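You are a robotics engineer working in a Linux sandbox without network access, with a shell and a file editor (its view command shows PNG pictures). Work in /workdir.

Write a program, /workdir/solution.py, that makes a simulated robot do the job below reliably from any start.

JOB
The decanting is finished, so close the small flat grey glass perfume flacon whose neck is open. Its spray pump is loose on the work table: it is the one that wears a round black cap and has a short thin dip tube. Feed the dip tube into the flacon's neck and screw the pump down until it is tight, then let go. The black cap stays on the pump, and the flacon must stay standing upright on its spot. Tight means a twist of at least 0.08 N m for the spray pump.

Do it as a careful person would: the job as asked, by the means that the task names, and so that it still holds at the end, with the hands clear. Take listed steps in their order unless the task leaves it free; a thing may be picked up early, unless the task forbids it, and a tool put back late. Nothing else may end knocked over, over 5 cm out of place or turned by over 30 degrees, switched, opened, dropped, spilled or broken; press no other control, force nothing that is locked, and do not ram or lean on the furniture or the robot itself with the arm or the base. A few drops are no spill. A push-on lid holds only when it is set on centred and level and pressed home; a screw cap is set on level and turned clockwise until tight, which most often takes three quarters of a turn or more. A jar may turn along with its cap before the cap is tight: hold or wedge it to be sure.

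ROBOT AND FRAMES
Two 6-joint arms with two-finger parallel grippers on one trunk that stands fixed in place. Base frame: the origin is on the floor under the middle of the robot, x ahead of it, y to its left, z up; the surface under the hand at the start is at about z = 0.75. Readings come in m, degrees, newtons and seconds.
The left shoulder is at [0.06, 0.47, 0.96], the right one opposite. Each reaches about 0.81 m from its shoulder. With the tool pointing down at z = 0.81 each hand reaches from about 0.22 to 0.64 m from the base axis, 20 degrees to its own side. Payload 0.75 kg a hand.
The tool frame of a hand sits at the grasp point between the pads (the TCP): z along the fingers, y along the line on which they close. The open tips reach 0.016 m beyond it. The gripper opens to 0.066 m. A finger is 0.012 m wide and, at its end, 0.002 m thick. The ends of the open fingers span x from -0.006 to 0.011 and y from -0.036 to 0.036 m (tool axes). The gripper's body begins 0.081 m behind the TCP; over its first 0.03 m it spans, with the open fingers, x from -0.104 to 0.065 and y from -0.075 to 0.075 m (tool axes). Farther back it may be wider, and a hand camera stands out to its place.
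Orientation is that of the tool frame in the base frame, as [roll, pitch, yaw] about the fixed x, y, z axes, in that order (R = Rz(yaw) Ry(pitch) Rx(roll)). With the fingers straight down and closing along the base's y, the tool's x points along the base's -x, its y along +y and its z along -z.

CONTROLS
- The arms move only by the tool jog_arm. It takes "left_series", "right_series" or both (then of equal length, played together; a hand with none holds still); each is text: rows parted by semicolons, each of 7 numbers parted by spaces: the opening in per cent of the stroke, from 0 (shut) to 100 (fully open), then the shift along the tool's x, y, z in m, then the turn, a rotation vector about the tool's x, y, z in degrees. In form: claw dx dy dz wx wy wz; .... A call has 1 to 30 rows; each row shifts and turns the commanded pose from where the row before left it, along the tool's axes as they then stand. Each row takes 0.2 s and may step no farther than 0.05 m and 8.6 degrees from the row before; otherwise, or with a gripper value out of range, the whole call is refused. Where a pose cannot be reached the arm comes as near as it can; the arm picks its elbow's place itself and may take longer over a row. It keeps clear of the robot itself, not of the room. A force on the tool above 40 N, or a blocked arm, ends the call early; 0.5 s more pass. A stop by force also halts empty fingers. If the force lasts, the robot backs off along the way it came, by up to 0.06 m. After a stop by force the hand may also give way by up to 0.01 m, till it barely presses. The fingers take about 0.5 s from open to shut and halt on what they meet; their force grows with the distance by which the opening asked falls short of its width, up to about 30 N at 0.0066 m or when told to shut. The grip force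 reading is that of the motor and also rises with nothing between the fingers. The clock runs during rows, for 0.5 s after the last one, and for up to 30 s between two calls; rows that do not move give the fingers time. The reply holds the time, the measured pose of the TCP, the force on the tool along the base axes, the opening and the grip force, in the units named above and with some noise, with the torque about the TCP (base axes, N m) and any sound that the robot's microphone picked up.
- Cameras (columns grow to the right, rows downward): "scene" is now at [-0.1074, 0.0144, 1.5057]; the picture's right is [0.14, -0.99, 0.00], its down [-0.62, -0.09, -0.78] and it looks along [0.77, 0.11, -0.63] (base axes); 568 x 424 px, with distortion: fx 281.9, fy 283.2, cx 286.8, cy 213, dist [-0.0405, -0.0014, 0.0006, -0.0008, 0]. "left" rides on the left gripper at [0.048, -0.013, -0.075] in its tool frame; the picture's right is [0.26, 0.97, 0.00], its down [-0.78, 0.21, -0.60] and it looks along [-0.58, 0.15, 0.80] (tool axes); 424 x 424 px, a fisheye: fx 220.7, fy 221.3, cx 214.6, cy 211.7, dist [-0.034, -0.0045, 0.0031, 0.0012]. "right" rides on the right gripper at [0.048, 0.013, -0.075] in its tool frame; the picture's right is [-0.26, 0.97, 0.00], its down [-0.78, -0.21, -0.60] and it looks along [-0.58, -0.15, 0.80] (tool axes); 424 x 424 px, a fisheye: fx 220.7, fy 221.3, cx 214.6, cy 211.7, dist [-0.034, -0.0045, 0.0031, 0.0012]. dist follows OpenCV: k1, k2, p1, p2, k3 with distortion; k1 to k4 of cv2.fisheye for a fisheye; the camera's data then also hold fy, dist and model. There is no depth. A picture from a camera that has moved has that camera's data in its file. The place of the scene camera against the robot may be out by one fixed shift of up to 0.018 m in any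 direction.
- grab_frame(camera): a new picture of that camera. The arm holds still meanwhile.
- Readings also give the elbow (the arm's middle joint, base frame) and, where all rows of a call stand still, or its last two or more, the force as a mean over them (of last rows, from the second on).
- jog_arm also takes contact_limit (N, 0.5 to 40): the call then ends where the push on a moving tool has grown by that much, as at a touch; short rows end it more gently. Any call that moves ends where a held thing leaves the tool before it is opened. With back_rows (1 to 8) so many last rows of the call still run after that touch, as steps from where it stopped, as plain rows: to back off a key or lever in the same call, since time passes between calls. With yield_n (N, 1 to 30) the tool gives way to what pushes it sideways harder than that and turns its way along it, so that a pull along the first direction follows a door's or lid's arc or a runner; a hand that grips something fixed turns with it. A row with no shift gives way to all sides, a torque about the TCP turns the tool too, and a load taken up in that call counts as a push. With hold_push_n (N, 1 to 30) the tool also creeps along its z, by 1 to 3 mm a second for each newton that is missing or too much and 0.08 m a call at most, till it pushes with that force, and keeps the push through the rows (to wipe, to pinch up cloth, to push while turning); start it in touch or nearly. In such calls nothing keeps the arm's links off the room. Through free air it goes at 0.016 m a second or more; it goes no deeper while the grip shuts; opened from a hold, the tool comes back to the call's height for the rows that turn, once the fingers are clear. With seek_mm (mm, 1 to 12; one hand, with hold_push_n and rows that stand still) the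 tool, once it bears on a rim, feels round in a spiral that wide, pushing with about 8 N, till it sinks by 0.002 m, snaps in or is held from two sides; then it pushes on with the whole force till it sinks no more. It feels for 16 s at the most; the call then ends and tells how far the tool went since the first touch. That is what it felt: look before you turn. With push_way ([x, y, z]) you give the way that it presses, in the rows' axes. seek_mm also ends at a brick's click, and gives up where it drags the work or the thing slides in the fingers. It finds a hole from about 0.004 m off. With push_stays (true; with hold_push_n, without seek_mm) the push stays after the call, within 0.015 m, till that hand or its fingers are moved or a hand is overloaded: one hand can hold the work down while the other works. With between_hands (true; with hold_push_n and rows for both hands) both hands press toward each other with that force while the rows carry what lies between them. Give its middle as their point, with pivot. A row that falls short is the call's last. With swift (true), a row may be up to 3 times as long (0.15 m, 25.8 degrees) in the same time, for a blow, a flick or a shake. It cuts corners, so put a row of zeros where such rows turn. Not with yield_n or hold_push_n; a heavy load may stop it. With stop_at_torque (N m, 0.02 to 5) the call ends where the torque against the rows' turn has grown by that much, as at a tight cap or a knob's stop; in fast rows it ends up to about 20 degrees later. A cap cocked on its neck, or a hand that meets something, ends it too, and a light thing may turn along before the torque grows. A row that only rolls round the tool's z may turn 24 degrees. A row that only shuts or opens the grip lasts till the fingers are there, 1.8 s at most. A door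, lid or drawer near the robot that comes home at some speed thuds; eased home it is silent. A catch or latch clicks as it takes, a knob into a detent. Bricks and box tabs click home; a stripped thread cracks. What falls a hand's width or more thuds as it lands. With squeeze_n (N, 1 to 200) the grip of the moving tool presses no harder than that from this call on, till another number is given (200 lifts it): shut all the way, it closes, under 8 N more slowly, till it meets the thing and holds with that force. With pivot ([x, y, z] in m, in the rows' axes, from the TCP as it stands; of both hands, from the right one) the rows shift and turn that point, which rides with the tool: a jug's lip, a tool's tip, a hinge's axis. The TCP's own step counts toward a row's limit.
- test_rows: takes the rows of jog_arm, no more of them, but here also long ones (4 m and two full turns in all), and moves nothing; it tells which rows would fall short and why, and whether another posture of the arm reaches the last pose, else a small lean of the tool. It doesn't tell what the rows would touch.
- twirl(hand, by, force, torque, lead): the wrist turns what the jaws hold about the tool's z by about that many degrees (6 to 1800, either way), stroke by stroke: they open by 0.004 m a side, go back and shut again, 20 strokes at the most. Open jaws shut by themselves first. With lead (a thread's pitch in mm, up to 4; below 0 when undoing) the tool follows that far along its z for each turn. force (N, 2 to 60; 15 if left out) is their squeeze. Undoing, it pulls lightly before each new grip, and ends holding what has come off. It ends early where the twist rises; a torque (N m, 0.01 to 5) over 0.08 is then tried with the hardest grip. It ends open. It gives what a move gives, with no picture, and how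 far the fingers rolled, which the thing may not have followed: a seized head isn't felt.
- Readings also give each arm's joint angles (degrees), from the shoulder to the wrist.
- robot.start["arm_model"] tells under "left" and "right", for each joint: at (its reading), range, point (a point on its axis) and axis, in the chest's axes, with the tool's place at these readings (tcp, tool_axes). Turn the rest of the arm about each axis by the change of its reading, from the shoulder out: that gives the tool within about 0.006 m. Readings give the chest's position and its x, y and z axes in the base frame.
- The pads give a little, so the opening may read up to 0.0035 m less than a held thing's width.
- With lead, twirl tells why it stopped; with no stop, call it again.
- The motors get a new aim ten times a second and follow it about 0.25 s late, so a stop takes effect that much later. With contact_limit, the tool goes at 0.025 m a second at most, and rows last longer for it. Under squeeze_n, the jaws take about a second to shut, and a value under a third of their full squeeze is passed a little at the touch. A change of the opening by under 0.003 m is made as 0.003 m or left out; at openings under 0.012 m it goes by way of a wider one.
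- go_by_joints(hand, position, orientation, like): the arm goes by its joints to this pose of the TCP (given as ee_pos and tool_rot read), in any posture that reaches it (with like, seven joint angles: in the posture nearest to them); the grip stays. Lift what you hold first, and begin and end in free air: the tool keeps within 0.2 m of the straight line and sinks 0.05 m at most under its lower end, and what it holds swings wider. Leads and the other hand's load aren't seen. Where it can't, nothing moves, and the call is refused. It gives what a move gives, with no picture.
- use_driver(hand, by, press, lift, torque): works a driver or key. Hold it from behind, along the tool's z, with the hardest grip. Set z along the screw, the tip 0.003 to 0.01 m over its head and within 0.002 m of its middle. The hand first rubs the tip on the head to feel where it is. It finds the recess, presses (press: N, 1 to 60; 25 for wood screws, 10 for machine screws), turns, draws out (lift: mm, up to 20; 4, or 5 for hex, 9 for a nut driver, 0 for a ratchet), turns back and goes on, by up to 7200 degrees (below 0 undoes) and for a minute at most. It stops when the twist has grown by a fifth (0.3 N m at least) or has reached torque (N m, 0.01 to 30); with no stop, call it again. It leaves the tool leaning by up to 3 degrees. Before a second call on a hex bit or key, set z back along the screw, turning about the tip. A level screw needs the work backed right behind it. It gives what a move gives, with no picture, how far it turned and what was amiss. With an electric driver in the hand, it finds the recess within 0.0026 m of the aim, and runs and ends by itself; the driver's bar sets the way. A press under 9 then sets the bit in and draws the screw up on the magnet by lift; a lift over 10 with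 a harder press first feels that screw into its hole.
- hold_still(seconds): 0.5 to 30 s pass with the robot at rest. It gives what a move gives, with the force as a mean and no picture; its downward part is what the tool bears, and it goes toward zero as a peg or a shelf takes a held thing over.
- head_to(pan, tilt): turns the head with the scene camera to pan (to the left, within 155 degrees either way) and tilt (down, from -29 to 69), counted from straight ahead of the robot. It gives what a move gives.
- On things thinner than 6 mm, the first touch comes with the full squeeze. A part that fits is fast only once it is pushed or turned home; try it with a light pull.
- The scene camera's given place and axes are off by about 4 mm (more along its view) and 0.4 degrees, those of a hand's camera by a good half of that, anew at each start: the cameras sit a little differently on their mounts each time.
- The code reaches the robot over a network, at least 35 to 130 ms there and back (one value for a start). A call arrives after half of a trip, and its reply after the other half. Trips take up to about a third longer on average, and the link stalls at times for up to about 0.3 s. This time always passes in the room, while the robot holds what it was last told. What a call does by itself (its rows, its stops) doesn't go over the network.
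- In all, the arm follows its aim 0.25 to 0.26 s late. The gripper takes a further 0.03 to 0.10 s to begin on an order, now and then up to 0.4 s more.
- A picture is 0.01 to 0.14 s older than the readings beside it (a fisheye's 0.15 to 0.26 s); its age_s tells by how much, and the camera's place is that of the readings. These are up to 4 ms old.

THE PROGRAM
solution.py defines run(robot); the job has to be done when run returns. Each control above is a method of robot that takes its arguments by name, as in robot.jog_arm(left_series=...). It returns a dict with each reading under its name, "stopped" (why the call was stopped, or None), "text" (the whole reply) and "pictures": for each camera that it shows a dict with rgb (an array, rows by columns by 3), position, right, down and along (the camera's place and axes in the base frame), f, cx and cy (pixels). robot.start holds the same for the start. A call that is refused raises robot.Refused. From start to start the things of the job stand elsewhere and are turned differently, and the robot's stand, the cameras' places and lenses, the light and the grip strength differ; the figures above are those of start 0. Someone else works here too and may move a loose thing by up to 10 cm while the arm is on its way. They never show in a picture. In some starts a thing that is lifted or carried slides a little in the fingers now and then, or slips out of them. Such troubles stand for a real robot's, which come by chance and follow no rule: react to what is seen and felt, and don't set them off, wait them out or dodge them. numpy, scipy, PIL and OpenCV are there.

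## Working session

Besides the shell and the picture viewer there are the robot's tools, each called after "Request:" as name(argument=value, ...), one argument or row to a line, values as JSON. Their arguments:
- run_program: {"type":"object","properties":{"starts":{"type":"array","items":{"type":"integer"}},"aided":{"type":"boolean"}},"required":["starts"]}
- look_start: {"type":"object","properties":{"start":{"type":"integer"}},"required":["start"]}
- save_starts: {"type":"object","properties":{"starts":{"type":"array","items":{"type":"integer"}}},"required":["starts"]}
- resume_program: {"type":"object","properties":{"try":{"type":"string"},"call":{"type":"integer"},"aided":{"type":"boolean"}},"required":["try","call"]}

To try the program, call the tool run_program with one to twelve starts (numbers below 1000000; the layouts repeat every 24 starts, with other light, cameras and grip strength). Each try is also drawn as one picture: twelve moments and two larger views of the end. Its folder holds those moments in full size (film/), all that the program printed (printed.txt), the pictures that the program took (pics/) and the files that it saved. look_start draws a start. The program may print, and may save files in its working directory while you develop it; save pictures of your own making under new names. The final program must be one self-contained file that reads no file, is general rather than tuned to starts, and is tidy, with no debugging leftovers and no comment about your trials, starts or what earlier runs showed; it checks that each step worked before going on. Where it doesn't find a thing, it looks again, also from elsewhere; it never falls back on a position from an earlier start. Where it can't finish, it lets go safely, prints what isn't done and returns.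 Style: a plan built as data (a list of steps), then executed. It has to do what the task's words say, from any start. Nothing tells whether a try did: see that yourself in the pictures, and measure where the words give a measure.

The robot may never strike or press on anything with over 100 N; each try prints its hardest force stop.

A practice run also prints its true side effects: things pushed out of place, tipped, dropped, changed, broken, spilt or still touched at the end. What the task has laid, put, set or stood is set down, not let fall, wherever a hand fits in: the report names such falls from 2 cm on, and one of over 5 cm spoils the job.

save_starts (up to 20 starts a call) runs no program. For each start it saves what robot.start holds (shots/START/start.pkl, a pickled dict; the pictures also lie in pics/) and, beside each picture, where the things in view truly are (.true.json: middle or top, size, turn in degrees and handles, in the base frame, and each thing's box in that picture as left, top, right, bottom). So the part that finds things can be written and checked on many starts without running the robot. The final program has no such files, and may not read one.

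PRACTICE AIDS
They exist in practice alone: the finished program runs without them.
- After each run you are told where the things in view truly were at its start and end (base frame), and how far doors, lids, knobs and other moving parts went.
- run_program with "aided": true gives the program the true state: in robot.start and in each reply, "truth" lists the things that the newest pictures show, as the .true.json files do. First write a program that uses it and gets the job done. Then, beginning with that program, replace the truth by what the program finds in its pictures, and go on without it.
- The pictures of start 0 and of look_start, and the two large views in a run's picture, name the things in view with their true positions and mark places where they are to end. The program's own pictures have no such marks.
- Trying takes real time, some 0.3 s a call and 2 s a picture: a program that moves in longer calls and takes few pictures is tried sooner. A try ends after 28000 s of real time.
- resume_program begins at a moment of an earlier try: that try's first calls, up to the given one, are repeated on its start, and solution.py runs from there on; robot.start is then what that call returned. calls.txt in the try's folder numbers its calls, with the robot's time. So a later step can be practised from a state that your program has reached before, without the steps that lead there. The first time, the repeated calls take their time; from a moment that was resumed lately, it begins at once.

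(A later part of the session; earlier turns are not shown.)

Request:
run_program(
  starts=[206,207,208,209,210,211,212,213,214,215,216,217],
)

```text
start 206: the program ran to its end; ended at 388 s after 295 calls; force stops 0; side effects: none; picture: runs/071_start206/film.png
truly, at the start (base frame, m): small perfume flacon middle [0.43, -0.06, 0.776], turned -81.0 degrees; round flacon cap middle [0.524, -0.03, 0.76], turned -114.0 degrees; toner cap middle [0.651, -0.314, 0.918], turned 178.0 degrees; flacon cap middle [0.633, -0.121, 0.764], turned 84.0 degrees; test tube middle [0.646, 0.017, 0.832], turned 90.0 degrees; flacon cap middle [0.629, -0.229, 0.764], turned 93.0 degrees; test tube middle [0.648, 0.042, 0.832], turned 90.0 degrees; test tube middle [0.653, 0.117, 0.832], turned 90.0 degrees; test tube middle [0.652, 0.092, 0.832], turned 90.0 degrees; toner bottle middle [0.651, -0.314, 0.835], turned 178.0 degrees; test tube middle [0.65, 0.067, 0.832], turned 90.0 degrees; dropper cap middle [0.696, -0.051, 0.806], turned 125.0 degrees; wide sample cap middle [0.677, 0.04, 0.82], turned 90.0 degrees; large storage basket middle [0.526, 0.432, 0.83], turned 89.0 degrees; sample cap middle [0.683, -0.289, 0.815], turned 90.0 degrees; black perfume flacon middle [0.686, -0.127, 0.764], turned 84.0 degrees
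truly, at the end (base frame, m): small perfume flacon middle [0.432, -0.057, 0.776], turned -82.0 degrees; large storage basket middle [0.526, 0.432, 0.83], turned 89.0 degrees; sample cap middle [0.565, 0.475, 0.818], turned 90.0 degrees; toner cap middle [0.651, -0.314, 0.918], turned 178.0 degrees; lettered box lid middle [0.522, -0.554, 0.778], turned 91.0 degrees; flat gift box middle [0.522, -0.554, 0.77], turned 91.0 degrees; round flacon cap middle [0.432, -0.057, 0.809], turned -68.0 degrees; toner bottle middle [0.651, -0.314, 0.835], turned 178.0 degrees
raise the hands
look at the neck
find the flacon
find the pump
take the pump to move it
lay the pump within reach
take the pump to feed it
hold the pump over the neck
aim the tube at the mouth
feed the tube into the neck
sink the pump onto the neck
leave the pump on the neck
bring the fingers round the cap
start the pump on its thread
screw the pump down
tighten the pump
  the pressed-down flacon followed the last twist by 26 degrees
turn the flacon to face as it did
let go
look at the closed flacon
done: the pump is tight on the flacon

start 207: the program ran to its end; ended at 397 s after 280 calls; force stops 0; side effects: none; picture: runs/071_start207/film.png
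truly, at the start (base frame, m): small perfume flacon middle [0.306, -0.095, 0.776], turned 145.0 degrees; toner cap middle [0.601, -0.314, 0.918], turned 178.0 degrees; toner bottle middle [0.601, -0.314, 0.835], turned 178.0 degrees; flacon cap middle [0.579, -0.229, 0.764], turned 93.0 degrees; sample cap middle [0.633, -0.289, 0.815], turned 90.0 degrees; round flacon cap middle [0.474, -0.03, 0.76], turned -114.0 degrees; flacon cap middle [0.583, -0.121, 0.764], turned 84.0 degrees; white-capped sample tube middle [0.633, -0.289, 0.781], turned 90.0 degrees; test tube middle [0.6, 0.067, 0.832], turned 90.0 degrees; test tube middle [0.602, 0.092, 0.832], turned 90.0 degrees; test tube middle [0.598, 0.042, 0.832], turned 90.0 degrees; test tube middle [0.603, 0.117, 0.832], turned 90.0 degrees; test tube middle [0.596, 0.017, 0.832], turned 90.0 degrees; green perfume flacon middle [0.631, -0.226, 0.764], turned 93.0 degrees; dropper cap middle [0.647, -0.05, 0.806], turned 125.0 degrees; lettered box lid middle [0.472, -0.554, 0.778], turned 91.0 degrees
truly, at the end (base frame, m): small perfume flacon middle [0.306, -0.093, 0.776], turned 149.0 degrees; large storage basket middle [0.476, 0.432, 0.83], turned 89.0 degrees; sample cap middle [0.515, 0.475, 0.818], turned 90.0 degrees; toner cap middle [0.601, -0.314, 0.918], turned 178.0 degrees; round flacon cap middle [0.306, -0.093, 0.809], turned 87.0 degrees; lettered box lid middle [0.472, -0.554, 0.778], turned 91.0 degrees; flat gift box middle [0.472, -0.554, 0.77], turned 91.0 degrees; toner bottle middle [0.601, -0.314, 0.835], turned 178.0 degrees; slim glass vial middle [0.631, 0.315, 0.819], turned 88.0 degrees; slim glass vial middle [0.63, 0.296, 0.819], turned 88.0 degrees; sample cap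 middle [0.633, -0.289, 0.815], turned 90.0 degrees; flacon cap middle [0.579, -0.229, 0.764], turned 93.0 degrees; white-capped sample tube middle [0.633, -0.289, 0.781], turned 90.0 degrees; test tube middle [0.603, 0.117, 0.832], turned 90.0 degrees
raise the hands
look at the neck
find the flacon
find the pump
take the pump to move it
lay the pump within reach
take the pump to feed it
hold the pump over the neck
aim the tube at the mouth
feed the tube into the neck
sink the pump onto the neck
leave the pump on the neck
bring the fingers round the cap
start the pump on its thread
screw the pump down
tighten the pump
  the pressed-down flacon followed the last twist by 32 degrees
turn the flacon to face as it did
let go
look at the closed flacon
done: the pump is tight on the flacon

start 208: the program ran to its end; ended at 550 s after 393 calls; force stops 0; side effects: none; picture: runs/071_start208/film.png
truly, at the start (base frame, m): small perfume flacon middle [0.48, -0.025, 0.776], turned -42.0 degrees; spray pump middle [0.451, 0.08, 0.76], turned -114.0 degrees; round flacon cap middle [0.474, 0.07, 0.76], turned -114.0 degrees; toner cap middle [0.601, -0.214, 0.918], turned 178.0 degrees; test tube middle [0.596, 0.117, 0.832], turned 90.0 degrees; test tube middle [0.598, 0.142, 0.832], turned 90.0 degrees; test tube middle [0.6, 0.167, 0.832], turned 90.0 degrees; test tube middle [0.602, 0.192, 0.832], turned 90.0 degrees; test tube middle [0.603, 0.217, 0.832], turned 90.0 degrees; toner bottle middle [0.601, -0.214, 0.835], turned 178.0 degrees; flacon cap middle [0.579, -0.129, 0.764], turned 93.0 degrees; square sample cap middle [0.631, 0.19, 0.842], turned 86.0 degrees; square sample cap middle [0.632, 0.215, 0.838], turned 98.0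 degrees; test tube rack middle [0.613, 0.154, 0.786], turned 86.0 degrees; sample cap middle [0.633, -0.189, 0.815], turned 90.0 degrees; flacon cap middle [0.583, -0.021, 0.764], turned 84.0 degrees
truly, at the end (base frame, m): small perfume flacon middle [0.479, -0.016, 0.776], turned -42.0 degrees; lettered box lid middle [0.472, -0.454, 0.778], turned 91.0 degrees; large storage basket middle [0.476, 0.532, 0.83], turned 89.0 degrees; flat gift box middle [0.472, -0.454, 0.77], turned 91.0 degrees; toner cap middle [0.601, -0.214, 0.918], turned 178.0 degrees; toner bottle middle [0.601, -0.214, 0.835], turned 178.0 degrees; test tube middle [0.603, 0.217, 0.832], turned 90.0 degrees; slim glass vial middle [0.63, 0.396, 0.819], turned 88.0 degrees; slim glass vial middle [0.631, 0.414, 0.819], turned 88.0 degrees; test tube middle [0.602, 0.192, 0.832], turned 90.0 degrees; slim glass vial middle [0.633, 0.433, 0.819], turned 88.0 degrees; slim glass vial middle [0.635, 0.452, 0.819], turned 88.0 degrees; test tube middle [0.6, 0.167, 0.832], turned 90.0 degrees; slim glass vial middle [0.637, 0.471, 0.819], turned 88.0 degrees; slim glass vial middle [0.636, 0.49, 0.819], turned 88.0 degrees; test tube middle [0.598, 0.142, 0.832], turned 90.0 degrees
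truly, parts that move: silver button slides from 0 (shut) to 3 (open) mm: -0 at the start, -0 to -0 on the way, -0 at the end
raise the hands
look at the neck
find the flacon
find the pump
take the pump to move it
lay the pump within reach
take the pump to feed it
hold the pump over the neck
setback: the flacon is not where it was seen
raise the hands
find the flacon
hold the pump over the neck
aim the tube at the mouth
setback: the neck or the tube is out of sight
raise the hands
find the flacon
lay the pump within reach
take the pump to feed it
hold the pump over the neck
aim the tube at the mouth
feed the tube into the neck
sink the pump onto the neck
leave the pump on the neck
bring the fingers round the cap
start the pump on its thread
screw the pump down
tighten the pump
  the pressed-down flacon followed the last twist by 22 degrees
turn the flacon to face as it did
let go
look at the closed flacon
done: the pump is tight on the flacon

start 209: the program ran to its end; ended at 397 s after 270 calls; force stops 0; side effects: none; picture: runs/071_start209/film.png
truly, at the start (base frame, m): small perfume flacon middle [0.343, 0.01, 0.776], turned 51.0 degrees; test tube middle [0.653, 0.167, 0.832], turned 90.0 degrees; test tube middle [0.652, 0.142, 0.832], turned 90.0 degrees; test tube middle [0.65, 0.117, 0.832], turned 90.0 degrees; round flacon cap middle [0.524, 0.02, 0.76], turned -114.0 degrees; test tube middle [0.648, 0.092, 0.832], turned 90.0 degrees; test tube middle [0.646, 0.067, 0.832], turned 90.0 degrees; toner cap middle [0.651, -0.264, 0.918], turned 178.0 degrees; white wiping cloth middle [0.525, 0.42, 0.754], its own corners [[0.588, 0.363, 0.754], [0.571, 0.492, 0.754], [0.462, 0.477, 0.754], [0.48, 0.348, 0.755]],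 100% lying open; large storage basket middle [0.526, 0.482, 0.83], turned 89.0 degrees; test tube rack middle [0.663, 0.104, 0.786], turned 86.0 degrees; slim glass vial middle [0.68, 0.346, 0.819], turned 88.0 degrees; flacon cap middle [0.629, -0.179, 0.764], turned 93.0 degrees; toner bottle middle [0.651, -0.264, 0.835], turned 178.0 degrees; flacon cap middle [0.633, -0.071, 0.764], turned 84.0 degrees; slim glass vial middle [0.681, 0.364, 0.819], turned 88.0 degrees
truly, at the end (base frame, m): small perfume flacon middle [0.347, 0.007, 0.776], turned 51.0 degrees; large storage basket middle [0.526, 0.482, 0.83], turned 89.0 degrees; lettered box lid middle [0.522, -0.504, 0.778], turned 91.0 degrees; white wiping cloth middle [0.525, 0.42, 0.754], its own corners [[0.588, 0.363, 0.754], [0.571, 0.492, 0.754], [0.462, 0.477, 0.754], [0.48, 0.348, 0.755]], 100% lying open; flat gift box middle [0.522, -0.504, 0.77], turned 91.0 degrees; toner cap middle [0.651, -0.264, 0.918], turned 178.0 degrees; round flacon cap middle [0.347, 0.007, 0.809], turned 60.0 degrees; toner bottle middle [0.651, -0.264, 0.835], turned 178.0 degrees
raise the hands
look at the neck
find the flacon
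find the pump
take the pump to move it
lay the pump within reach
take the pump to feed it
hold the pump over the neck
aim the tube at the mouth
feed the tube into the neck
sink the pump onto the neck
leave the pump on the neck
bring the fingers round the cap
start the pump on its thread
screw the pump down
tighten the pump
  the pressed-down flacon followed the last twist by 36 degrees
turn the flacon to face as it did
let go
look at the closed flacon
done: the pump is tight on the flacon

start 210: the program ran to its end; ended at 394 s after 296 calls; force stops 0; side effects: none; picture: runs/071_start210/film.png
truly, at the start (base frame, m): small perfume flacon middle [0.407, 0.001, 0.776], turned 63.0 degrees; round flacon cap middle [0.474, 0.02, 0.76], turned -114.0 degrees; test tube middle [0.6, 0.117, 0.832], turned 90.0 degrees; test tube middle [0.598, 0.092, 0.832], turned 90.0 degrees; test tube middle [0.602, 0.142, 0.832], turned 90.0 degrees; test tube middle [0.596, 0.067, 0.832], turned 90.0 degrees; test tube middle [0.603, 0.167, 0.832], turned 90.0 degrees; toner cap middle [0.601, -0.264, 0.918], turned 178.0 degrees; test tube rack middle [0.613, 0.104, 0.786], turned 86.0 degrees; toner bottle middle [0.601, -0.264, 0.835], turned 178.0 degrees; flacon cap middle [0.579, -0.179, 0.764], turned 93.0 degrees; dropper cap middle [0.646, -0.001, 0.806], turned 125.0 degrees; flacon cap middle [0.583, -0.071, 0.764], turned 84.0 degrees; dropper cap middle [0.666, 0.034, 0.804], turned 120.0 degrees; sample cap middle [0.633, -0.239, 0.815], turned 90.0 degrees; dropper bottle middle [0.646, -0.001, 0.785], turned 125.0 degrees
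truly, at the end (base frame, m): small perfume flacon middle [0.404, 0.005, 0.776], turned 58.0 degrees; large storage basket middle [0.476, 0.482, 0.83], turned 89.0 degrees; lettered box lid middle [0.472, -0.504, 0.778], turned 91.0 degrees; white wiping cloth middle [0.475, 0.42, 0.754], its own corners [[0.538, 0.363, 0.754], [0.521, 0.492, 0.754], [0.412, 0.477, 0.754], [0.43, 0.348, 0.755]], 100% lying open; toner cap middle [0.601, -0.264, 0.918], turned 178.0 degrees; flat gift box middle [0.472, -0.504, 0.77], turned 91.0 degrees; toner bottle middle [0.601, -0.264, 0.835], turned 178.0 degrees; slim glass vial middle [0.63, 0.346, 0.819], turned 88.0 degrees; slim glass vial middle [0.631, 0.364, 0.819], turned 88.0 degrees; slim glass vial middle [0.633, 0.383, 0.819], turned 88.0 degrees; slim glass vial middle [0.635, 0.402, 0.819], turned 88.0 degrees; test tube middle [0.603, 0.167, 0.832], turned 90.0 degrees; flacon cap middle [0.579, -0.179, 0.764], turned 93.0 degrees; test tube middle [0.602, 0.142, 0.832], turned 90.0 degrees; round flacon cap middle [0.404, 0.005, 0.809], turned 10.0 degrees; white-capped sample tube middle [0.633, -0.239, 0.781], turned 90.0 degrees
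raise the hands
look at the neck
find the flacon
find the pump
take the pump to move it
lay the pump within reach
take the pump to feed it
hold the pump over the neck
aim the tube at the mouth
feed the tube into the neck
sink the pump onto the neck
leave the pump on the neck
bring the fingers round the cap
start the pump on its thread
screw the pump down
tighten the pump
  the pressed-down flacon followed the last twist by 38 degrees
turn the flacon to face as it did
let go
look at the closed flacon
done: the pump is tight on the flacon

start 211: the program ran to its end; ended at 428 s after 309 calls; force stops 0; side effects: none; picture: runs/071_start211/film.png
truly, at the start (base frame, m): small perfume flacon middle [0.409, -0.114, 0.776], turned 80.0 degrees; spray pump middle [0.451, 0.03, 0.76], turned -114.0 degrees; toner cap middle [0.601, -0.264, 0.918], turned 178.0 degrees; round flacon cap middle [0.474, 0.02, 0.76], turned -114.0 degrees; test tube middle [0.596, 0.067, 0.832], turned 90.0 degrees; test tube middle [0.598, 0.092, 0.832], turned 90.0 degrees; test tube middle [0.6, 0.117, 0.832], turned 90.0 degrees; test tube middle [0.602, 0.142, 0.832], turned 90.0 degrees; test tube middle [0.603, 0.167, 0.832], turned 90.0 degrees; toner bottle middle [0.601, -0.264, 0.835], turned 178.0 degrees; square sample cap middle [0.631, 0.14, 0.842], turned 86.0 degrees; square sample cap middle [0.632, 0.165, 0.838], turned 98.0 degrees; test tube rack middle [0.613, 0.104, 0.786], turned 86.0 degrees; flacon cap middle [0.579, -0.179, 0.764], turned 93.0 degrees; sample cap middle [0.633, -0.239, 0.815], turned 90.0 degrees; sample cap middle [0.642, -0.261, 0.814], turned 90.0 degrees
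truly, at the end (base frame, m): small perfume flacon middle [0.411, -0.114, 0.776], turned 79.0 degrees; large storage basket middle [0.476, 0.482, 0.83], turned 89.0 degrees; lettered box lid middle [0.472, -0.504, 0.778], turned 91.0 degrees; white wiping cloth middle [0.475, 0.42, 0.754], its own corners [[0.538, 0.363, 0.754], [0.521, 0.492, 0.754], [0.412, 0.477, 0.754], [0.43, 0.348, 0.755]], 100% lying open; toner cap middle [0.601, -0.264, 0.918], turned 178.0 degrees; flat gift box middle [0.472, -0.504, 0.77], turned 91.0 degrees; round flacon cap middle [0.411, -0.114, 0.809], turned -76.0 degrees; toner bottle middle [0.601, -0.264, 0.835], turned 178.0 degrees; slim glass vial middle [0.63, 0.346, 0.819], turned 88.0 degrees; slim glass vial middle [0.631, 0.364, 0.819], turned 88.0 degrees; test tube middle [0.603, 0.167, 0.832], turned 90.0 degrees; sample cap middle [0.633, -0.239, 0.815], turned 90.0 degrees; test tube middle [0.602, 0.142, 0.832], turned 90.0 degrees; flacon cap middle [0.579, -0.179, 0.764], turned 93.0 degrees; test tube middle [0.6, 0.117, 0.832], turned 90.0 degrees; white-capped sample tube middle [0.633, -0.239, 0.781], turned 90.0 degrees
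truly, parts that move: silver button slides from 0 (shut) to 3 (open) mm: -0 at the start, -0 to -0 on the way, -0 at the end
raise the hands
look at the neck
find the flacon
find the pump
take the pump to move it
lay the pump within reach
setback: the left arm was stopped: stopped in row 5 (left hand): the held thing left the tool; the commanded pose is now the measured one
raise the hands
look at the neck
find the flacon
find the pump
take the pump to feed it
hold the pump over the neck
aim the tube at the mouth
feed the tube into the neck
sink the pump onto the neck
leave the pump on the neck
bring the fingers round the cap
start the pump on its thread
screw the pump down
tighten the pump
  the pressed-down flacon followed the last twist by 15 degrees
turn the flacon to face as it did
let go
look at the closed flacon
done: the pump is tight on the flacon

start 212: the program ran to its end; ended at 529 s after 398 calls; force stops 0; side effects: none; picture: runs/071_start212/film.png
truly, at the start (base frame, m): small perfume flacon middle [0.494, -0.136, 0.776], turned -18.0 degrees; toner cap middle [0.601, -0.314, 0.918], turned 178.0 degrees; round flacon cap middle [0.474, -0.03, 0.76], turned -114.0 degrees; test tube middle [0.598, 0.042, 0.832], turned 90.0 degrees; test tube middle [0.6, 0.067, 0.832], turned 90.0 degrees; test tube middle [0.596, 0.017, 0.832], turned 90.0 degrees; test tube middle [0.602, 0.092, 0.832], turned 90.0 degrees; test tube middle [0.603, 0.117, 0.832], turned 90.0 degrees; toner bottle middle [0.601, -0.314, 0.835], turned 178.0 degrees; test tube rack middle [0.613, 0.054, 0.786], turned 86.0 degrees; dropper cap middle [0.646, -0.051, 0.806], turned 125.0 degrees; flacon cap middle [0.579, -0.229, 0.764], turned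 93.0 degrees; dropper cap middle [0.666, -0.016, 0.804], turned 120.0 degrees; flacon cap middle [0.583, -0.121, 0.764], turned 84.0 degrees; white-capped sample tube middle [0.633, -0.289, 0.781], turned 90.0 degrees; dropper bottle middle [0.646, -0.051, 0.785], turned 125.0 degrees
truly, at the end (base frame, m): small perfume flacon middle [0.499, -0.14, 0.776], turned -20.0 degrees; large storage basket middle [0.476, 0.432, 0.83], turned 89.0 degrees; white wiping cloth middle [0.475, 0.37, 0.754], its own corners [[0.538, 0.313, 0.754], [0.521, 0.442, 0.754], [0.412, 0.427, 0.754], [0.43, 0.298, 0.755]], 100% lying open; toner cap middle [0.601, -0.314, 0.918], turned 178.0 degrees; lettered box lid middle [0.472, -0.554, 0.778], turned 91.0 degrees; flat gift box middle [0.472, -0.554, 0.77], turned 91.0 degrees; toner bottle middle [0.601, -0.314, 0.835], turned 178.0 degrees; round flacon cap middle [0.499, -0.14, 0.809], turned -29.0 degrees; slim glass vial middle [0.631, 0.314, 0.819], turned 88.0 degrees; slim glass vial middle [0.63, 0.296, 0.819], turned 88.0 degrees; flacon cap middle [0.579, -0.229, 0.764], turned 93.0 degrees; yellow-capped sample tube middle [0.642, -0.311, 0.781], turned 90.0 degrees
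truly, parts that move: silver button slides from 0 (shut) to 3 (open) mm: -0 at the start, -0 to -0 on the way, -0 at the end
raise the hands
look at the neck
find the flacon
find the pump
take the pump to move it
lay the pump within reach
take the pump to feed it
hold the pump over the neck
setback: there is no room or reach to feed the tube and watch it
raise the hands
find the flacon
hold the pump over the neck
aim the tube at the mouth
feed the tube into the neck
sink the pump onto the neck
leave the pump on the neck
bring the fingers round the cap
start the pump on its thread
screw the pump down
tighten the pump
  the pressed-down flacon followed the last twist by 21 degrees
turn the flacon to face as it did
let go
look at the closed flacon
done: the pump is tight on the flacon

start 213: the program ran to its end; ended at 415 s after 303 calls; force stops 0; side effects: none; picture: runs/071_start213/film.png
truly, at the start (base frame, m): small perfume flacon middle [0.333, -0.023, 0.776], turned -29.0 degrees; toner cap middle [0.601, -0.264, 0.918], turned 178.0 degrees; round flacon cap middle [0.474, 0.02, 0.76], turned -114.0 degrees; toner bottle middle [0.601, -0.264, 0.835], turned 178.0 degrees; test tube middle [0.602, 0.142, 0.832], turned 90.0 degrees; test tube middle [0.6, 0.117, 0.832], turned 90.0 degrees; flacon cap middle [0.579, -0.179, 0.764], turned 93.0 degrees; test tube middle [0.603, 0.167, 0.832], turned 90.0 degrees; test tube middle [0.598, 0.092, 0.832], turned 90.0 degrees; flacon cap middle [0.583, -0.071, 0.764], turned 84.0 degrees; test tube middle [0.596, 0.067, 0.832], turned 90.0 degrees; sample cap middle [0.633, -0.239, 0.815], turned 90.0 degrees; dropper cap middle [0.646, -0.001, 0.806], turned 125.0 degrees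; white-capped sample tube middle [0.633, -0.239, 0.781], turned 90.0 degrees; green perfume flacon middle [0.631, -0.176, 0.764], turned 93.0 degrees; test tube rack middle [0.613, 0.104, 0.786], turned 86.0 degrees
truly, at the end (base frame, m): small perfume flacon middle [0.34, -0.017, 0.776], turned -25.0 degrees; large storage basket middle [0.476, 0.482, 0.83], turned 89.0 degrees; lettered box lid middle [0.472, -0.504, 0.778], turned 91.0 degrees; toner cap middle [0.601, -0.264, 0.918], turned 178.0 degrees; flat gift box middle [0.472, -0.504, 0.77], turned 91.0 degrees; toner bottle middle [0.601, -0.264, 0.835], turned 178.0 degrees; round flacon cap middle [0.34, -0.017, 0.809], turned -1.0 degrees; slim glass vial middle [0.63, 0.346, 0.819], turned 88.0 degrees; slim glass vial middle [0.631, 0.364, 0.819], turned 88.0 degrees; sample cap middle [0.633, -0.239, 0.815], turned 90.0 degrees; test tube middle [0.603, 0.167, 0.832], turned 90.0 degrees; flacon cap middle [0.579, -0.179, 0.764], turned 93.0 degrees; test tube middle [0.602, 0.142, 0.832], turned 90.0 degrees; white-capped sample tube middle [0.633, -0.239, 0.781], turned 90.0 degrees; yellow-capped sample tube middle [0.642, -0.261, 0.781], turned 90.0 degrees
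raise the hands
look at the neck
find the flacon
find the pump
take the pump to move it
lay the pump within reach
take the pump to feed it
hold the pump over the neck
aim the tube at the mouth
feed the tube into the neck
sink the pump onto the neck
leave the pump on the neck
bring the fingers round the cap
start the pump on its thread
screw the pump down
tighten the pump
  the pressed-down flacon followed the last twist by 6 degrees
turn the flacon to face as it did
let go
look at the closed flacon
done: the pump is tight on the flacon

start 214: the program ran to its end; ended at 401 s after 281 calls; force stops 0; side effects: none; picture: runs/071_start214/film.png
truly, at the start (base frame, m): small perfume flacon middle [0.34, 0.069, 0.776], turned 49.0 degrees; test tube middle [0.603, 0.167, 0.832], turned 90.0 degrees; test tube middle [0.602, 0.142, 0.832], turned 90.0 degrees; test tube middle [0.6, 0.117, 0.832], turned 90.0 degrees; test tube middle [0.598, 0.092, 0.832], turned 90.0 degrees; spray pump middle [0.451, 0.031, 0.76], turned -114.0 degrees; test tube middle [0.596, 0.067, 0.832], turned 90.0 degrees; round flacon cap middle [0.474, 0.02, 0.76], turned -114.0 degrees; test tube rack middle [0.613, 0.104, 0.786], turned 86.0 degrees; white wiping cloth middle [0.475, 0.42, 0.754], its own corners [[0.538, 0.364, 0.754], [0.52, 0.492, 0.754], [0.411, 0.477, 0.754], [0.429, 0.348, 0.755]], 100% lying open; large storage basket middle [0.476, 0.482, 0.83], turned 89.0 degrees; slim glass vial middle [0.63, 0.346, 0.819], turned 88.0 degrees; slim glass vial middle [0.631, 0.365, 0.819], turned 88.0 degrees; slim glass vial middle [0.633, 0.383, 0.819], turned 88.0 degrees; sample cap middle [0.45, 0.52, 0.818], turned 90.0 degrees; dropper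 cap middle [0.647, 0.0, 0.806], turned 125.0 degrees
truly, at the end (base frame, m): small perfume flacon middle [0.345, 0.067, 0.776], turned 48.0 degrees; large storage basket middle [0.476, 0.482, 0.83], turned 89.0 degrees; white wiping cloth middle [0.475, 0.42, 0.754], its own corners [[0.538, 0.364, 0.754], [0.52, 0.492, 0.754], [0.411, 0.477, 0.754], [0.429, 0.348, 0.755]], 100% lying open; lettered box lid middle [0.472, -0.504, 0.778], turned 91.0 degrees; sample cap middle [0.515, 0.525, 0.818], turned 90.0 degrees; toner cap middle [0.601, -0.264, 0.918], turned 178.0 degrees; flat gift box middle [0.472, -0.504, 0.77], turned 91.0 degrees; round flacon cap middle [0.345, 0.067, 0.809], turned 31.0 degrees; toner bottle middle [0.601, -0.264, 0.835], turned 178.0 degrees; slim glass vial middle [0.63, 0.346, 0.819], turned 88.0 degrees; slim glass vial middle [0.631, 0.365, 0.819], turned 88.0 degrees; test tube middle [0.603, 0.167, 0.832], turned 90.0 degrees; test tube middle [0.602, 0.142, 0.832], turned 90.0 degrees; square sample cap middle [0.632, 0.165, 0.838], turned 98.0 degrees; flacon cap middle [0.579, -0.179, 0.764], turned 93.0 degrees; test tube middle [0.6, 0.117, 0.832], turned 90.0 degrees
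raise the hands
look at the neck
find the flacon
find the pump
take the pump to move it
lay the pump within reach
take the pump to feed it
hold the pump over the neck
aim the tube at the mouth
feed the tube into the neck
sink the pump onto the neck
leave the pump on the neck
bring the fingers round the cap
start the pump on its thread
screw the pump down
tighten the pump
  the pressed-down flacon followed the last twist by 25 degrees
turn the flacon to face as it did
let go
look at the closed flacon
done: the pump is tight on the flacon

start 215: the program ran to its end; ended at 566 s after 415 calls; force stops 0; side effects: none; picture: runs/071_start215/film.png
truly, at the start (base frame, m): small perfume flacon middle [0.512, 0.004, 0.776], turned -107.0 degrees; toner cap middle [0.601, -0.214, 0.918], turned 178.0 degrees; spray pump middle [0.451, 0.08, 0.76], turned -114.0 degrees; round flacon cap middle [0.474, 0.07, 0.76], turned -114.0 degrees; toner bottle middle [0.601, -0.214, 0.835], turned 178.0 degrees; flacon cap middle [0.579, -0.129, 0.764], turned 93.0 degrees; test tube middle [0.598, 0.142, 0.832], turned 90.0 degrees; test tube middle [0.596, 0.117, 0.832], turned 90.0 degrees; test tube middle [0.6, 0.167, 0.832], turned 90.0 degrees; test tube middle [0.602, 0.192, 0.832], turned 90.0 degrees; flacon cap middle [0.583, -0.021, 0.764], turned 84.0 degrees; test tube middle [0.603, 0.217, 0.832], turned 90.0 degrees; sample cap middle [0.633, -0.189, 0.815], turned 90.0 degrees; sample cap middle [0.642, -0.211, 0.814], turned 90.0 degrees; white-capped sample tube middle [0.633, -0.189, 0.781], turned 90.0 degrees; green perfume flacon middle [0.631, -0.126, 0.764], turned 93.0 degrees
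truly, at the end (base frame, m): small perfume flacon middle [0.518, 0.002, 0.776], turned -106.0 degrees; lettered box lid middle [0.472, -0.454, 0.778], turned 91.0 degrees; large storage basket middle [0.476, 0.532, 0.83], turned 89.0 degrees; flat gift box middle [0.472, -0.454, 0.77], turned 91.0 degrees; toner cap middle [0.601, -0.214, 0.918], turned 178.0 degrees; test tube middle [0.603, 0.217, 0.832], turned 90.0 degrees; slim glass vial middle [0.63, 0.396, 0.819], turned 88.0 degrees; toner bottle middle [0.601, -0.214, 0.835], turned 178.0 degrees; slim glass vial middle [0.631, 0.414, 0.819], turned 88.0 degrees; test tube middle [0.602, 0.192, 0.832], turned 90.0 degrees; test tube middle [0.6, 0.167, 0.832], turned 90.0 degrees; test tube middle [0.598, 0.142, 0.832], turned 90.0 degrees; test tube middle [0.596, 0.117, 0.832], turned 90.0 degrees; sample cap middle [0.633, -0.189, 0.815], turned 90.0 degrees
truly, parts that move: silver button slides from 0 (shut) to 3 (open) mm: -0 at the start, -0 to -0 on the way, -0 at the end
raise the hands
look at the neck
find the flacon
find the pump
take the pump to move it
lay the pump within reach
take the pump to feed it
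hold the pump over the neck
setback: the flacon is not where it was seen
raise the hands
find the flacon
hold the pump over the neck
aim the tube at the mouth
feed the tube into the neck
sink the pump onto the neck
leave the pump on the neck
bring the fingers round the cap
start the pump on its thread
screw the pump down
tighten the pump
  the pressed-down flacon followed the last twist by 36 degrees
turn the flacon to face as it did
let go
look at the closed flacon
done: the pump is tight on the flacon

start 216: the program ran to its end; ended at 460 s after 331 calls; force stops 0; side effects: none; picture: runs/071_start216/film.png
truly, at the start (base frame, m): small perfume flacon middle [0.462, -0.038, 0.776], turned -108.0 degrees; round flacon cap middle [0.524, -0.03, 0.76], turned -114.0 degrees; test tube middle [0.65, 0.067, 0.832], turned 90.0 degrees; test tube middle [0.648, 0.042, 0.832], turned 90.0 degrees; test tube middle [0.652, 0.092, 0.832], turned 90.0 degrees; test tube middle [0.646, 0.017, 0.832], turned 90.0 degrees; test tube middle [0.653, 0.117, 0.832], turned 90.0 degrees; test tube rack middle [0.663, 0.054, 0.786], turned 86.0 degrees; dropper cap middle [0.696, -0.051, 0.806], turned 125.0 degrees; flacon cap middle [0.633, -0.121, 0.764], turned 84.0 degrees; dropper cap middle [0.716, -0.016, 0.804], turned 120.0 degrees; large storage basket middle [0.526, 0.432, 0.83], turned 89.0 degrees; dropper bottle middle [0.696, -0.051, 0.785], turned 125.0 degrees; slim glass vial middle [0.68, 0.296, 0.819], turned 88.0 degrees; dropper bottle middle [0.716, -0.016, 0.783], turned 120.0 degrees; slim glass vial middle [0.681, 0.314, 0.819], turned 88.0 degrees
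truly, at the end (base frame, m): small perfume flacon middle [0.458, -0.038, 0.776], turned -109.0 degrees; large storage basket middle [0.526, 0.432, 0.83], turned 89.0 degrees; sample cap middle [0.565, 0.475, 0.818], turned 90.0 degrees; toner cap middle [0.651, -0.314, 0.918], turned 178.0 degrees; lettered box lid middle [0.522, -0.554, 0.778], turned 91.0 degrees; flat gift box middle [0.522, -0.554, 0.77], turned 91.0 degrees; toner bottle middle [0.651, -0.314, 0.835], turned 178.0 degrees; round flacon cap middle [0.458, -0.038, 0.809], turned -21.0 degrees
raise the hands
look at the neck
find the flacon
find the pump
take the pump to move it
lay the pump within reach
take the pump to feed it
hold the pump over the neck
aim the tube at the mouth
feed the tube into the neck
sink the pump onto the neck
leave the pump on the neck
bring the fingers round the cap
start the pump on its thread
screw the pump down
tighten the pump
  the pressed-down flacon followed the last twist by 45 degrees
turn the flacon to face as it did
let go
look at the closed flacon
done: the pump is tight on the flacon

start 217: the program ran to its end; ended at 438 s after 314 calls; force stops 0; side effects: none; picture: runs/071_start217/film.png
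truly, at the start (base frame, m): small perfume flacon middle [0.37, -0.11, 0.776], turned -68.0 degrees; toner cap middle [0.601, -0.264, 0.918], turned 178.0 degrees; toner bottle middle [0.601, -0.264, 0.835], turned 178.0 degrees; sample cap middle [0.633, -0.239, 0.815], turned 90.0 degrees; flacon cap middle [0.579, -0.179, 0.764], turned 93.0 degrees; white-capped sample tube middle [0.633, -0.239, 0.781], turned 90.0 degrees; flacon cap middle [0.583, -0.071, 0.764], turned 84.0 degrees; green perfume flacon middle [0.631, -0.176, 0.764], turned 93.0 degrees; lettered box lid middle [0.472, -0.504, 0.778], turned 91.0 degrees; round flacon cap middle [0.474, 0.02, 0.76], turned -114.0 degrees; flat gift box middle [0.472, -0.504, 0.77], turned 91.0 degrees; black perfume flacon middle [0.636, -0.077, 0.764], turned 84.0 degrees; dropper cap middle [0.646, -0.001, 0.806], turned 125.0 degrees; test tube middle [0.596, 0.067, 0.832], turned 90.0 degrees; test tube middle [0.598, 0.092, 0.832], turned 90.0 degrees; test tube middle [0.6, 0.117, 0.832], turned 90.0 degrees
truly, at the end (base frame, m): small perfume flacon middle [0.374, -0.117, 0.776], turned -64.0 degrees; large storage basket middle [0.476, 0.482, 0.83], turned 89.0 degrees; lettered box lid middle [0.472, -0.504, 0.778], turned 91.0 degrees; round flacon cap middle [0.374, -0.117, 0.809], turned 118.0 degrees; toner cap middle [0.601, -0.264, 0.918], turned 178.0 degrees; flat gift box middle [0.472, -0.504, 0.77], turned 91.0 degrees; toner bottle middle [0.601, -0.264, 0.835], turned 178.0 degrees; slim glass vial middle [0.631, 0.364, 0.819], turned 88.0 degrees; slim glass vial middle [0.63, 0.346, 0.819], turned 88.0 degrees; test tube middle [0.603, 0.167, 0.832], turned 90.0 degrees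; test tube middle [0.602, 0.142, 0.832], turned 90.0 degrees; flacon cap middle [0.579, -0.179, 0.764], turned 93.0 degrees
truly, parts that move: silver button slides from 0 (shut) to 3 (open) mm: -0 at the start, -0 to -0 on the way, -0 at the end
raise the hands
look at the neck
find the flacon
find the pump
take the pump to move it
lay the pump within reach
take the pump to feed it
hold the pump over the neck
aim the tube at the mouth
feed the tube into the neck
sink the pump onto the neck
leave the pump on the neck
bring the fingers round the cap
start the pump on its thread
screw the pump down
tighten the pump
  the pressed-down flacon followed the last twist by 7 degrees
turn the flacon to face as it did
let go
look at the closed flacon
done: the pump is tight on the flacon
```

View /workdir/runs/071_start208/film.png

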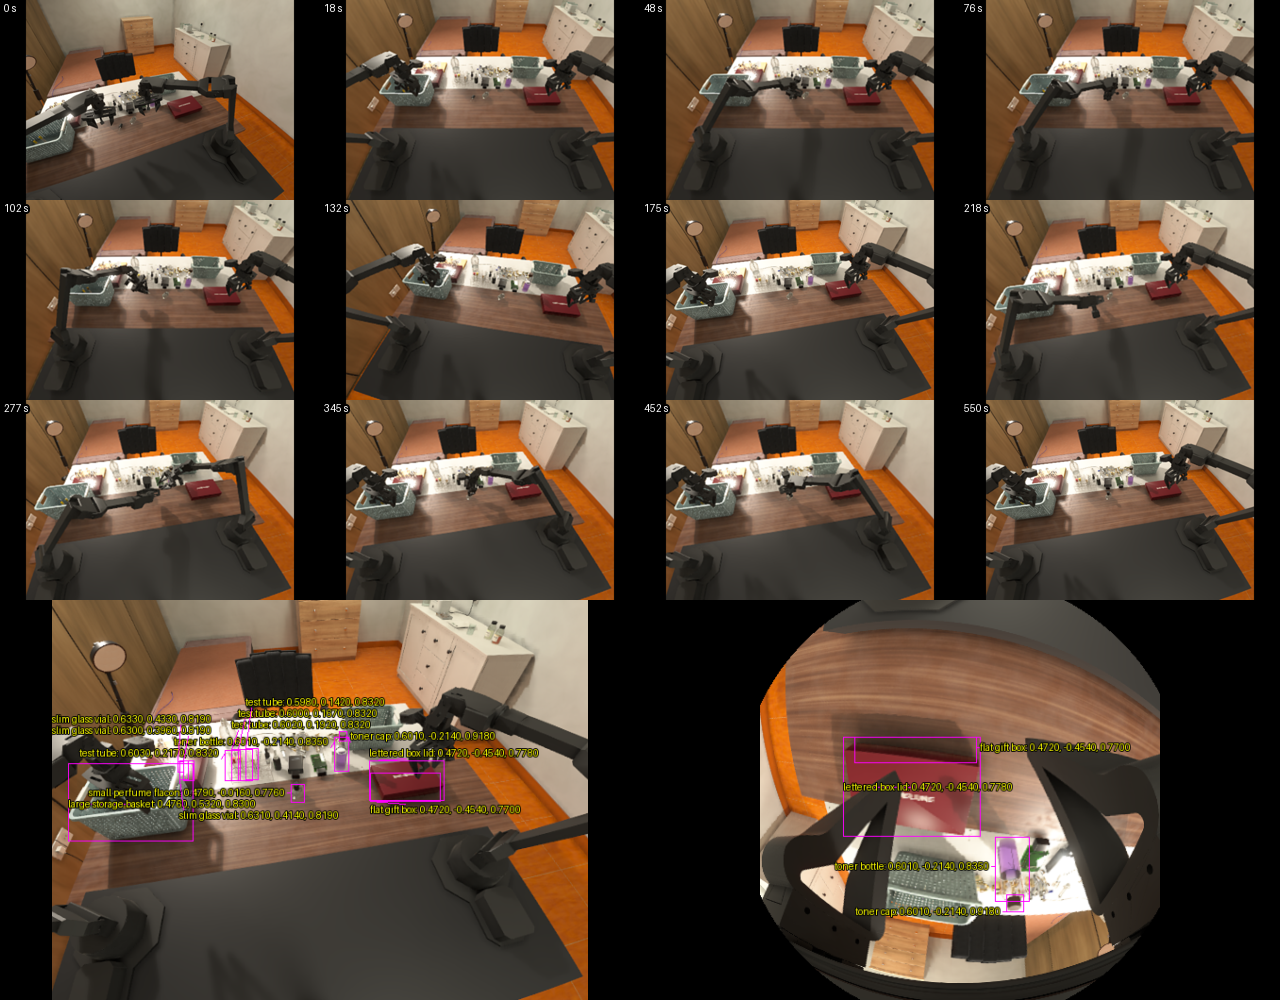

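View /workdir/runs/071_start215/film.png

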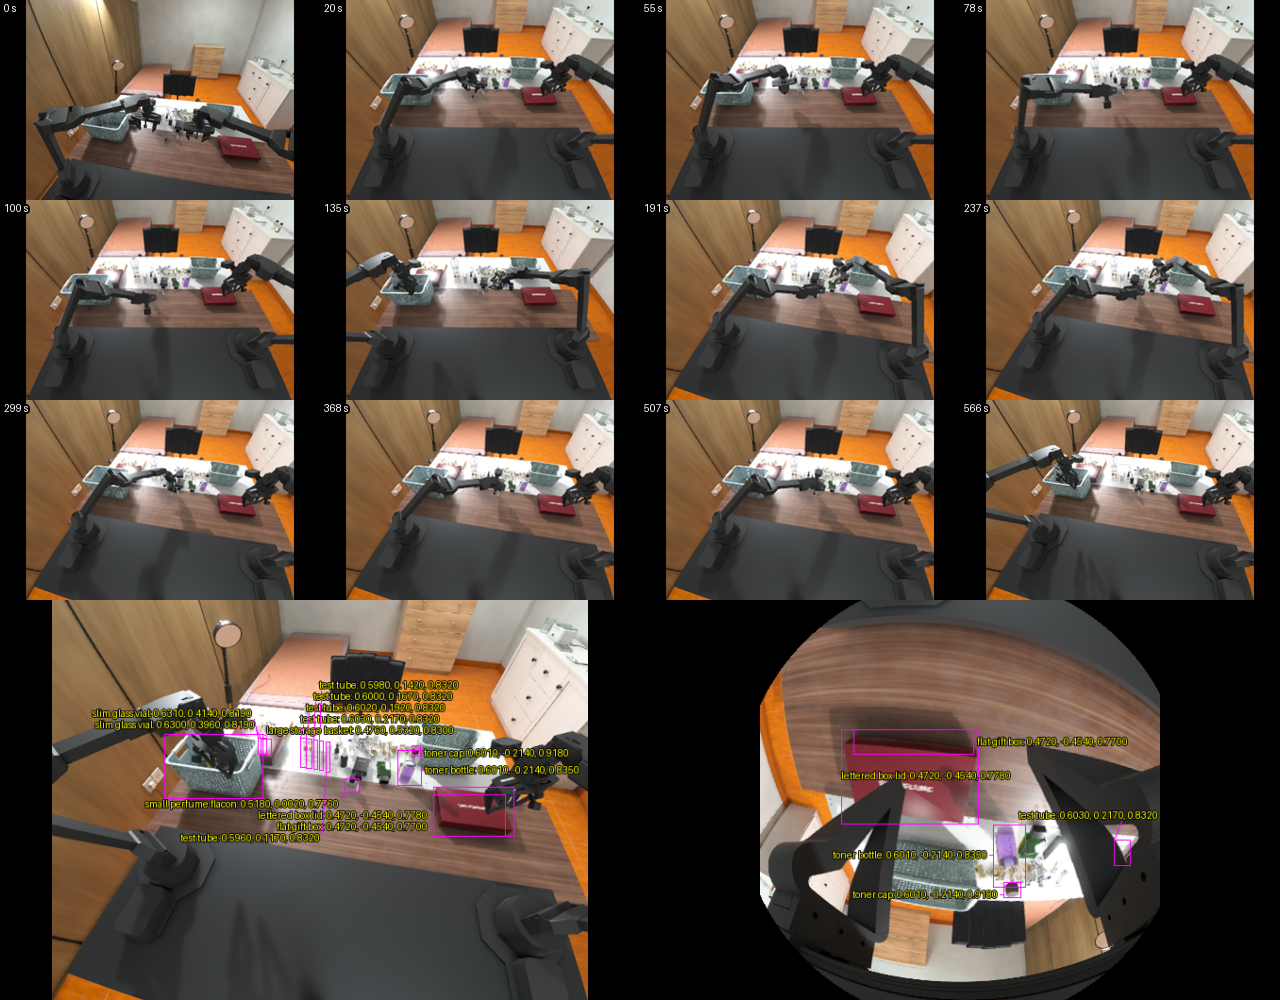

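```bash
cd /workdir; for s in 208 215 211 212; do echo $s; ls runs/071_start$s/pics/*.png | xargs -n1 basename | tr '\n' ' '; echo; done
```

```text
208
000_left.png 000_right.png 000_scene.png 005_scene.png 008_right.png 012_left.png 015_left.png 018_left.png 022_left.png 024_left.png 046_left.png 049_left.png 050_left.png 053_left.png 076_left.png 080_left.png 083_left.png 087_left.png 090_left.png 099_left.png 103_left.png 108_right.png 109_left.png 112_left.png 119_scene.png 121_right.png 127_right.png 128_left.png 131_left.png 132_left.png 133_right.png 140_scene.png 142_right.png 143_left.png 148_left.png 165_left.png 168_left.png 171_left.png 173_left.png 180_left.png 199_left.png 202_left.png 207_right.png 208_left.png 211_left.png 212_left.png 214_right.png 217_left.png 218_right.png 219_left.png 220_right.png 235_left.png 236_right.png 247_left.png 248_right.png 263_right.png 266_right.png 269_right.png 272_right.png 274_right.png 287_right.png 289_right.png 292_right.png 305_right.png 316_right.png 329_right.png 341_right.png 354_right.png 369_right.png 384_right.png 399_right.png 410_right.png 430_right.png 435_right.png 
215
000_left.png 000_right.png 000_scene.png 005_scene.png 008_left.png 011_left.png 014_left.png 018_left.png 021_left.png 041_left.png 044_left.png 045_left.png 050_left.png 068_left.png 071_left.png 077_left.png 080_left.png 085_left.png 110_left.png 113_left.png 119_right.png 120_left.png 127_scene.png 129_right.png 135_right.png 136_left.png 138_left.png 139_left.png 140_right.png 145_left.png 146_right.png 149_left.png 150_right.png 151_left.png 152_right.png 166_left.png 167_right.png 183_left.png 184_right.png 244_left.png 246_left.png 252_left.png 255_left.png 258_left.png 274_left.png 276_left.png 278_left.png 291_left.png 303_left.png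 316_left.png 331_left.png 346_left.png 359_left.png 374_left.png 388_left.png 403_left.png 423_left.png 447_left.png 459_left.png 
211
000_left.png 000_right.png 000_scene.png 005_scene.png 007_right.png 012_left.png 014_left.png 019_left.png 022_left.png 025_left.png 044_left.png 047_left.png 048_left.png 056_scene.png 058_right.png 063_left.png 066_left.png 069_left.png 073_left.png 077_left.png 101_left.png 104_left.png 110_right.png 111_left.png 113_left.png 114_left.png 115_right.png 122_left.png 123_right.png 124_left.png 125_right.png 137_left.png 138_right.png 159_left.png 160_right.png 188_right.png 191_right.png 196_right.png 199_right.png 203_right.png 218_right.png 223_right.png 229_right.png 247_right.png 264_right.png 280_right.png 295_right.png 309_right.png 331_right.png 348_right.png 
212
000_left.png 000_right.png 000_scene.png 005_scene.png 007_right.png 012_left.png 014_left.png 018_right.png 021_right.png 024_right.png 027_right.png 034_right.png 049_right.png 052_right.png 053_right.png 057_right.png 074_right.png 078_left.png 082_left.png 084_left.png 090_left.png 104_left.png 107_left.png 113_scene.png 116_right.png 119_right.png 121_right.png 124_right.png 126_right.png 128_right.png 131_right.png 136_right.png 137_left.png 139_left.png 140_left.png 142_right.png 146_left.png 147_right.png 148_left.png 149_right.png 163_left.png 164_right.png 182_left.png 183_right.png 258_right.png 262_right.png 266_right.png 269_right.png 271_right.png 285_right.png 290_right.png 292_right.png 305_right.png 320_right.png 332_right.png 346_right.png 361_right.png 373_right.png 384_right.png 395_right.png 407_right.png 435_right.png 440_right.png 
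```

```bash
cd /workdir; cat > t_m.py <<'E'
"montage: t_m.py 071_start208:435,108 ... [crop]"
import sys,glob,cv2,numpy as np
ims=[]
for a in sys.argv[1:]:
    d,ns=a.split(':')
    for n in ns.split(','):
        fs=sorted(glob.glob(f'runs/{d}/pics/*.png'))
        f=[x for x in fs if x.split('/')[-1].startswith('%03d'%int(n))][0] if n!='e' else fs[-1]
        im=cv2.imread(f); im=im[:424,:424] if im.shape[1]==424 else im[:,72:496]
        im=im.copy(); cv2.putText(im,d[4:]+' '+f.split('/')[-1][:-4],(3,14),0,0.5,(0,255,255),1); ims.append(im)
W=min(4,len(ims))
while len(ims)%W: ims.append(np.zeros_like(ims[0]))
cv2.imwrite('m.png',np.vstack([np.hstack(ims[i:i+W]) for i in range(0,len(ims),W)]))
E
python t_m.py 071_start208:435,108,109,112,132,133 071_start215:459,119,120 071_start211:48,56,58
```

```text
(no output)
```

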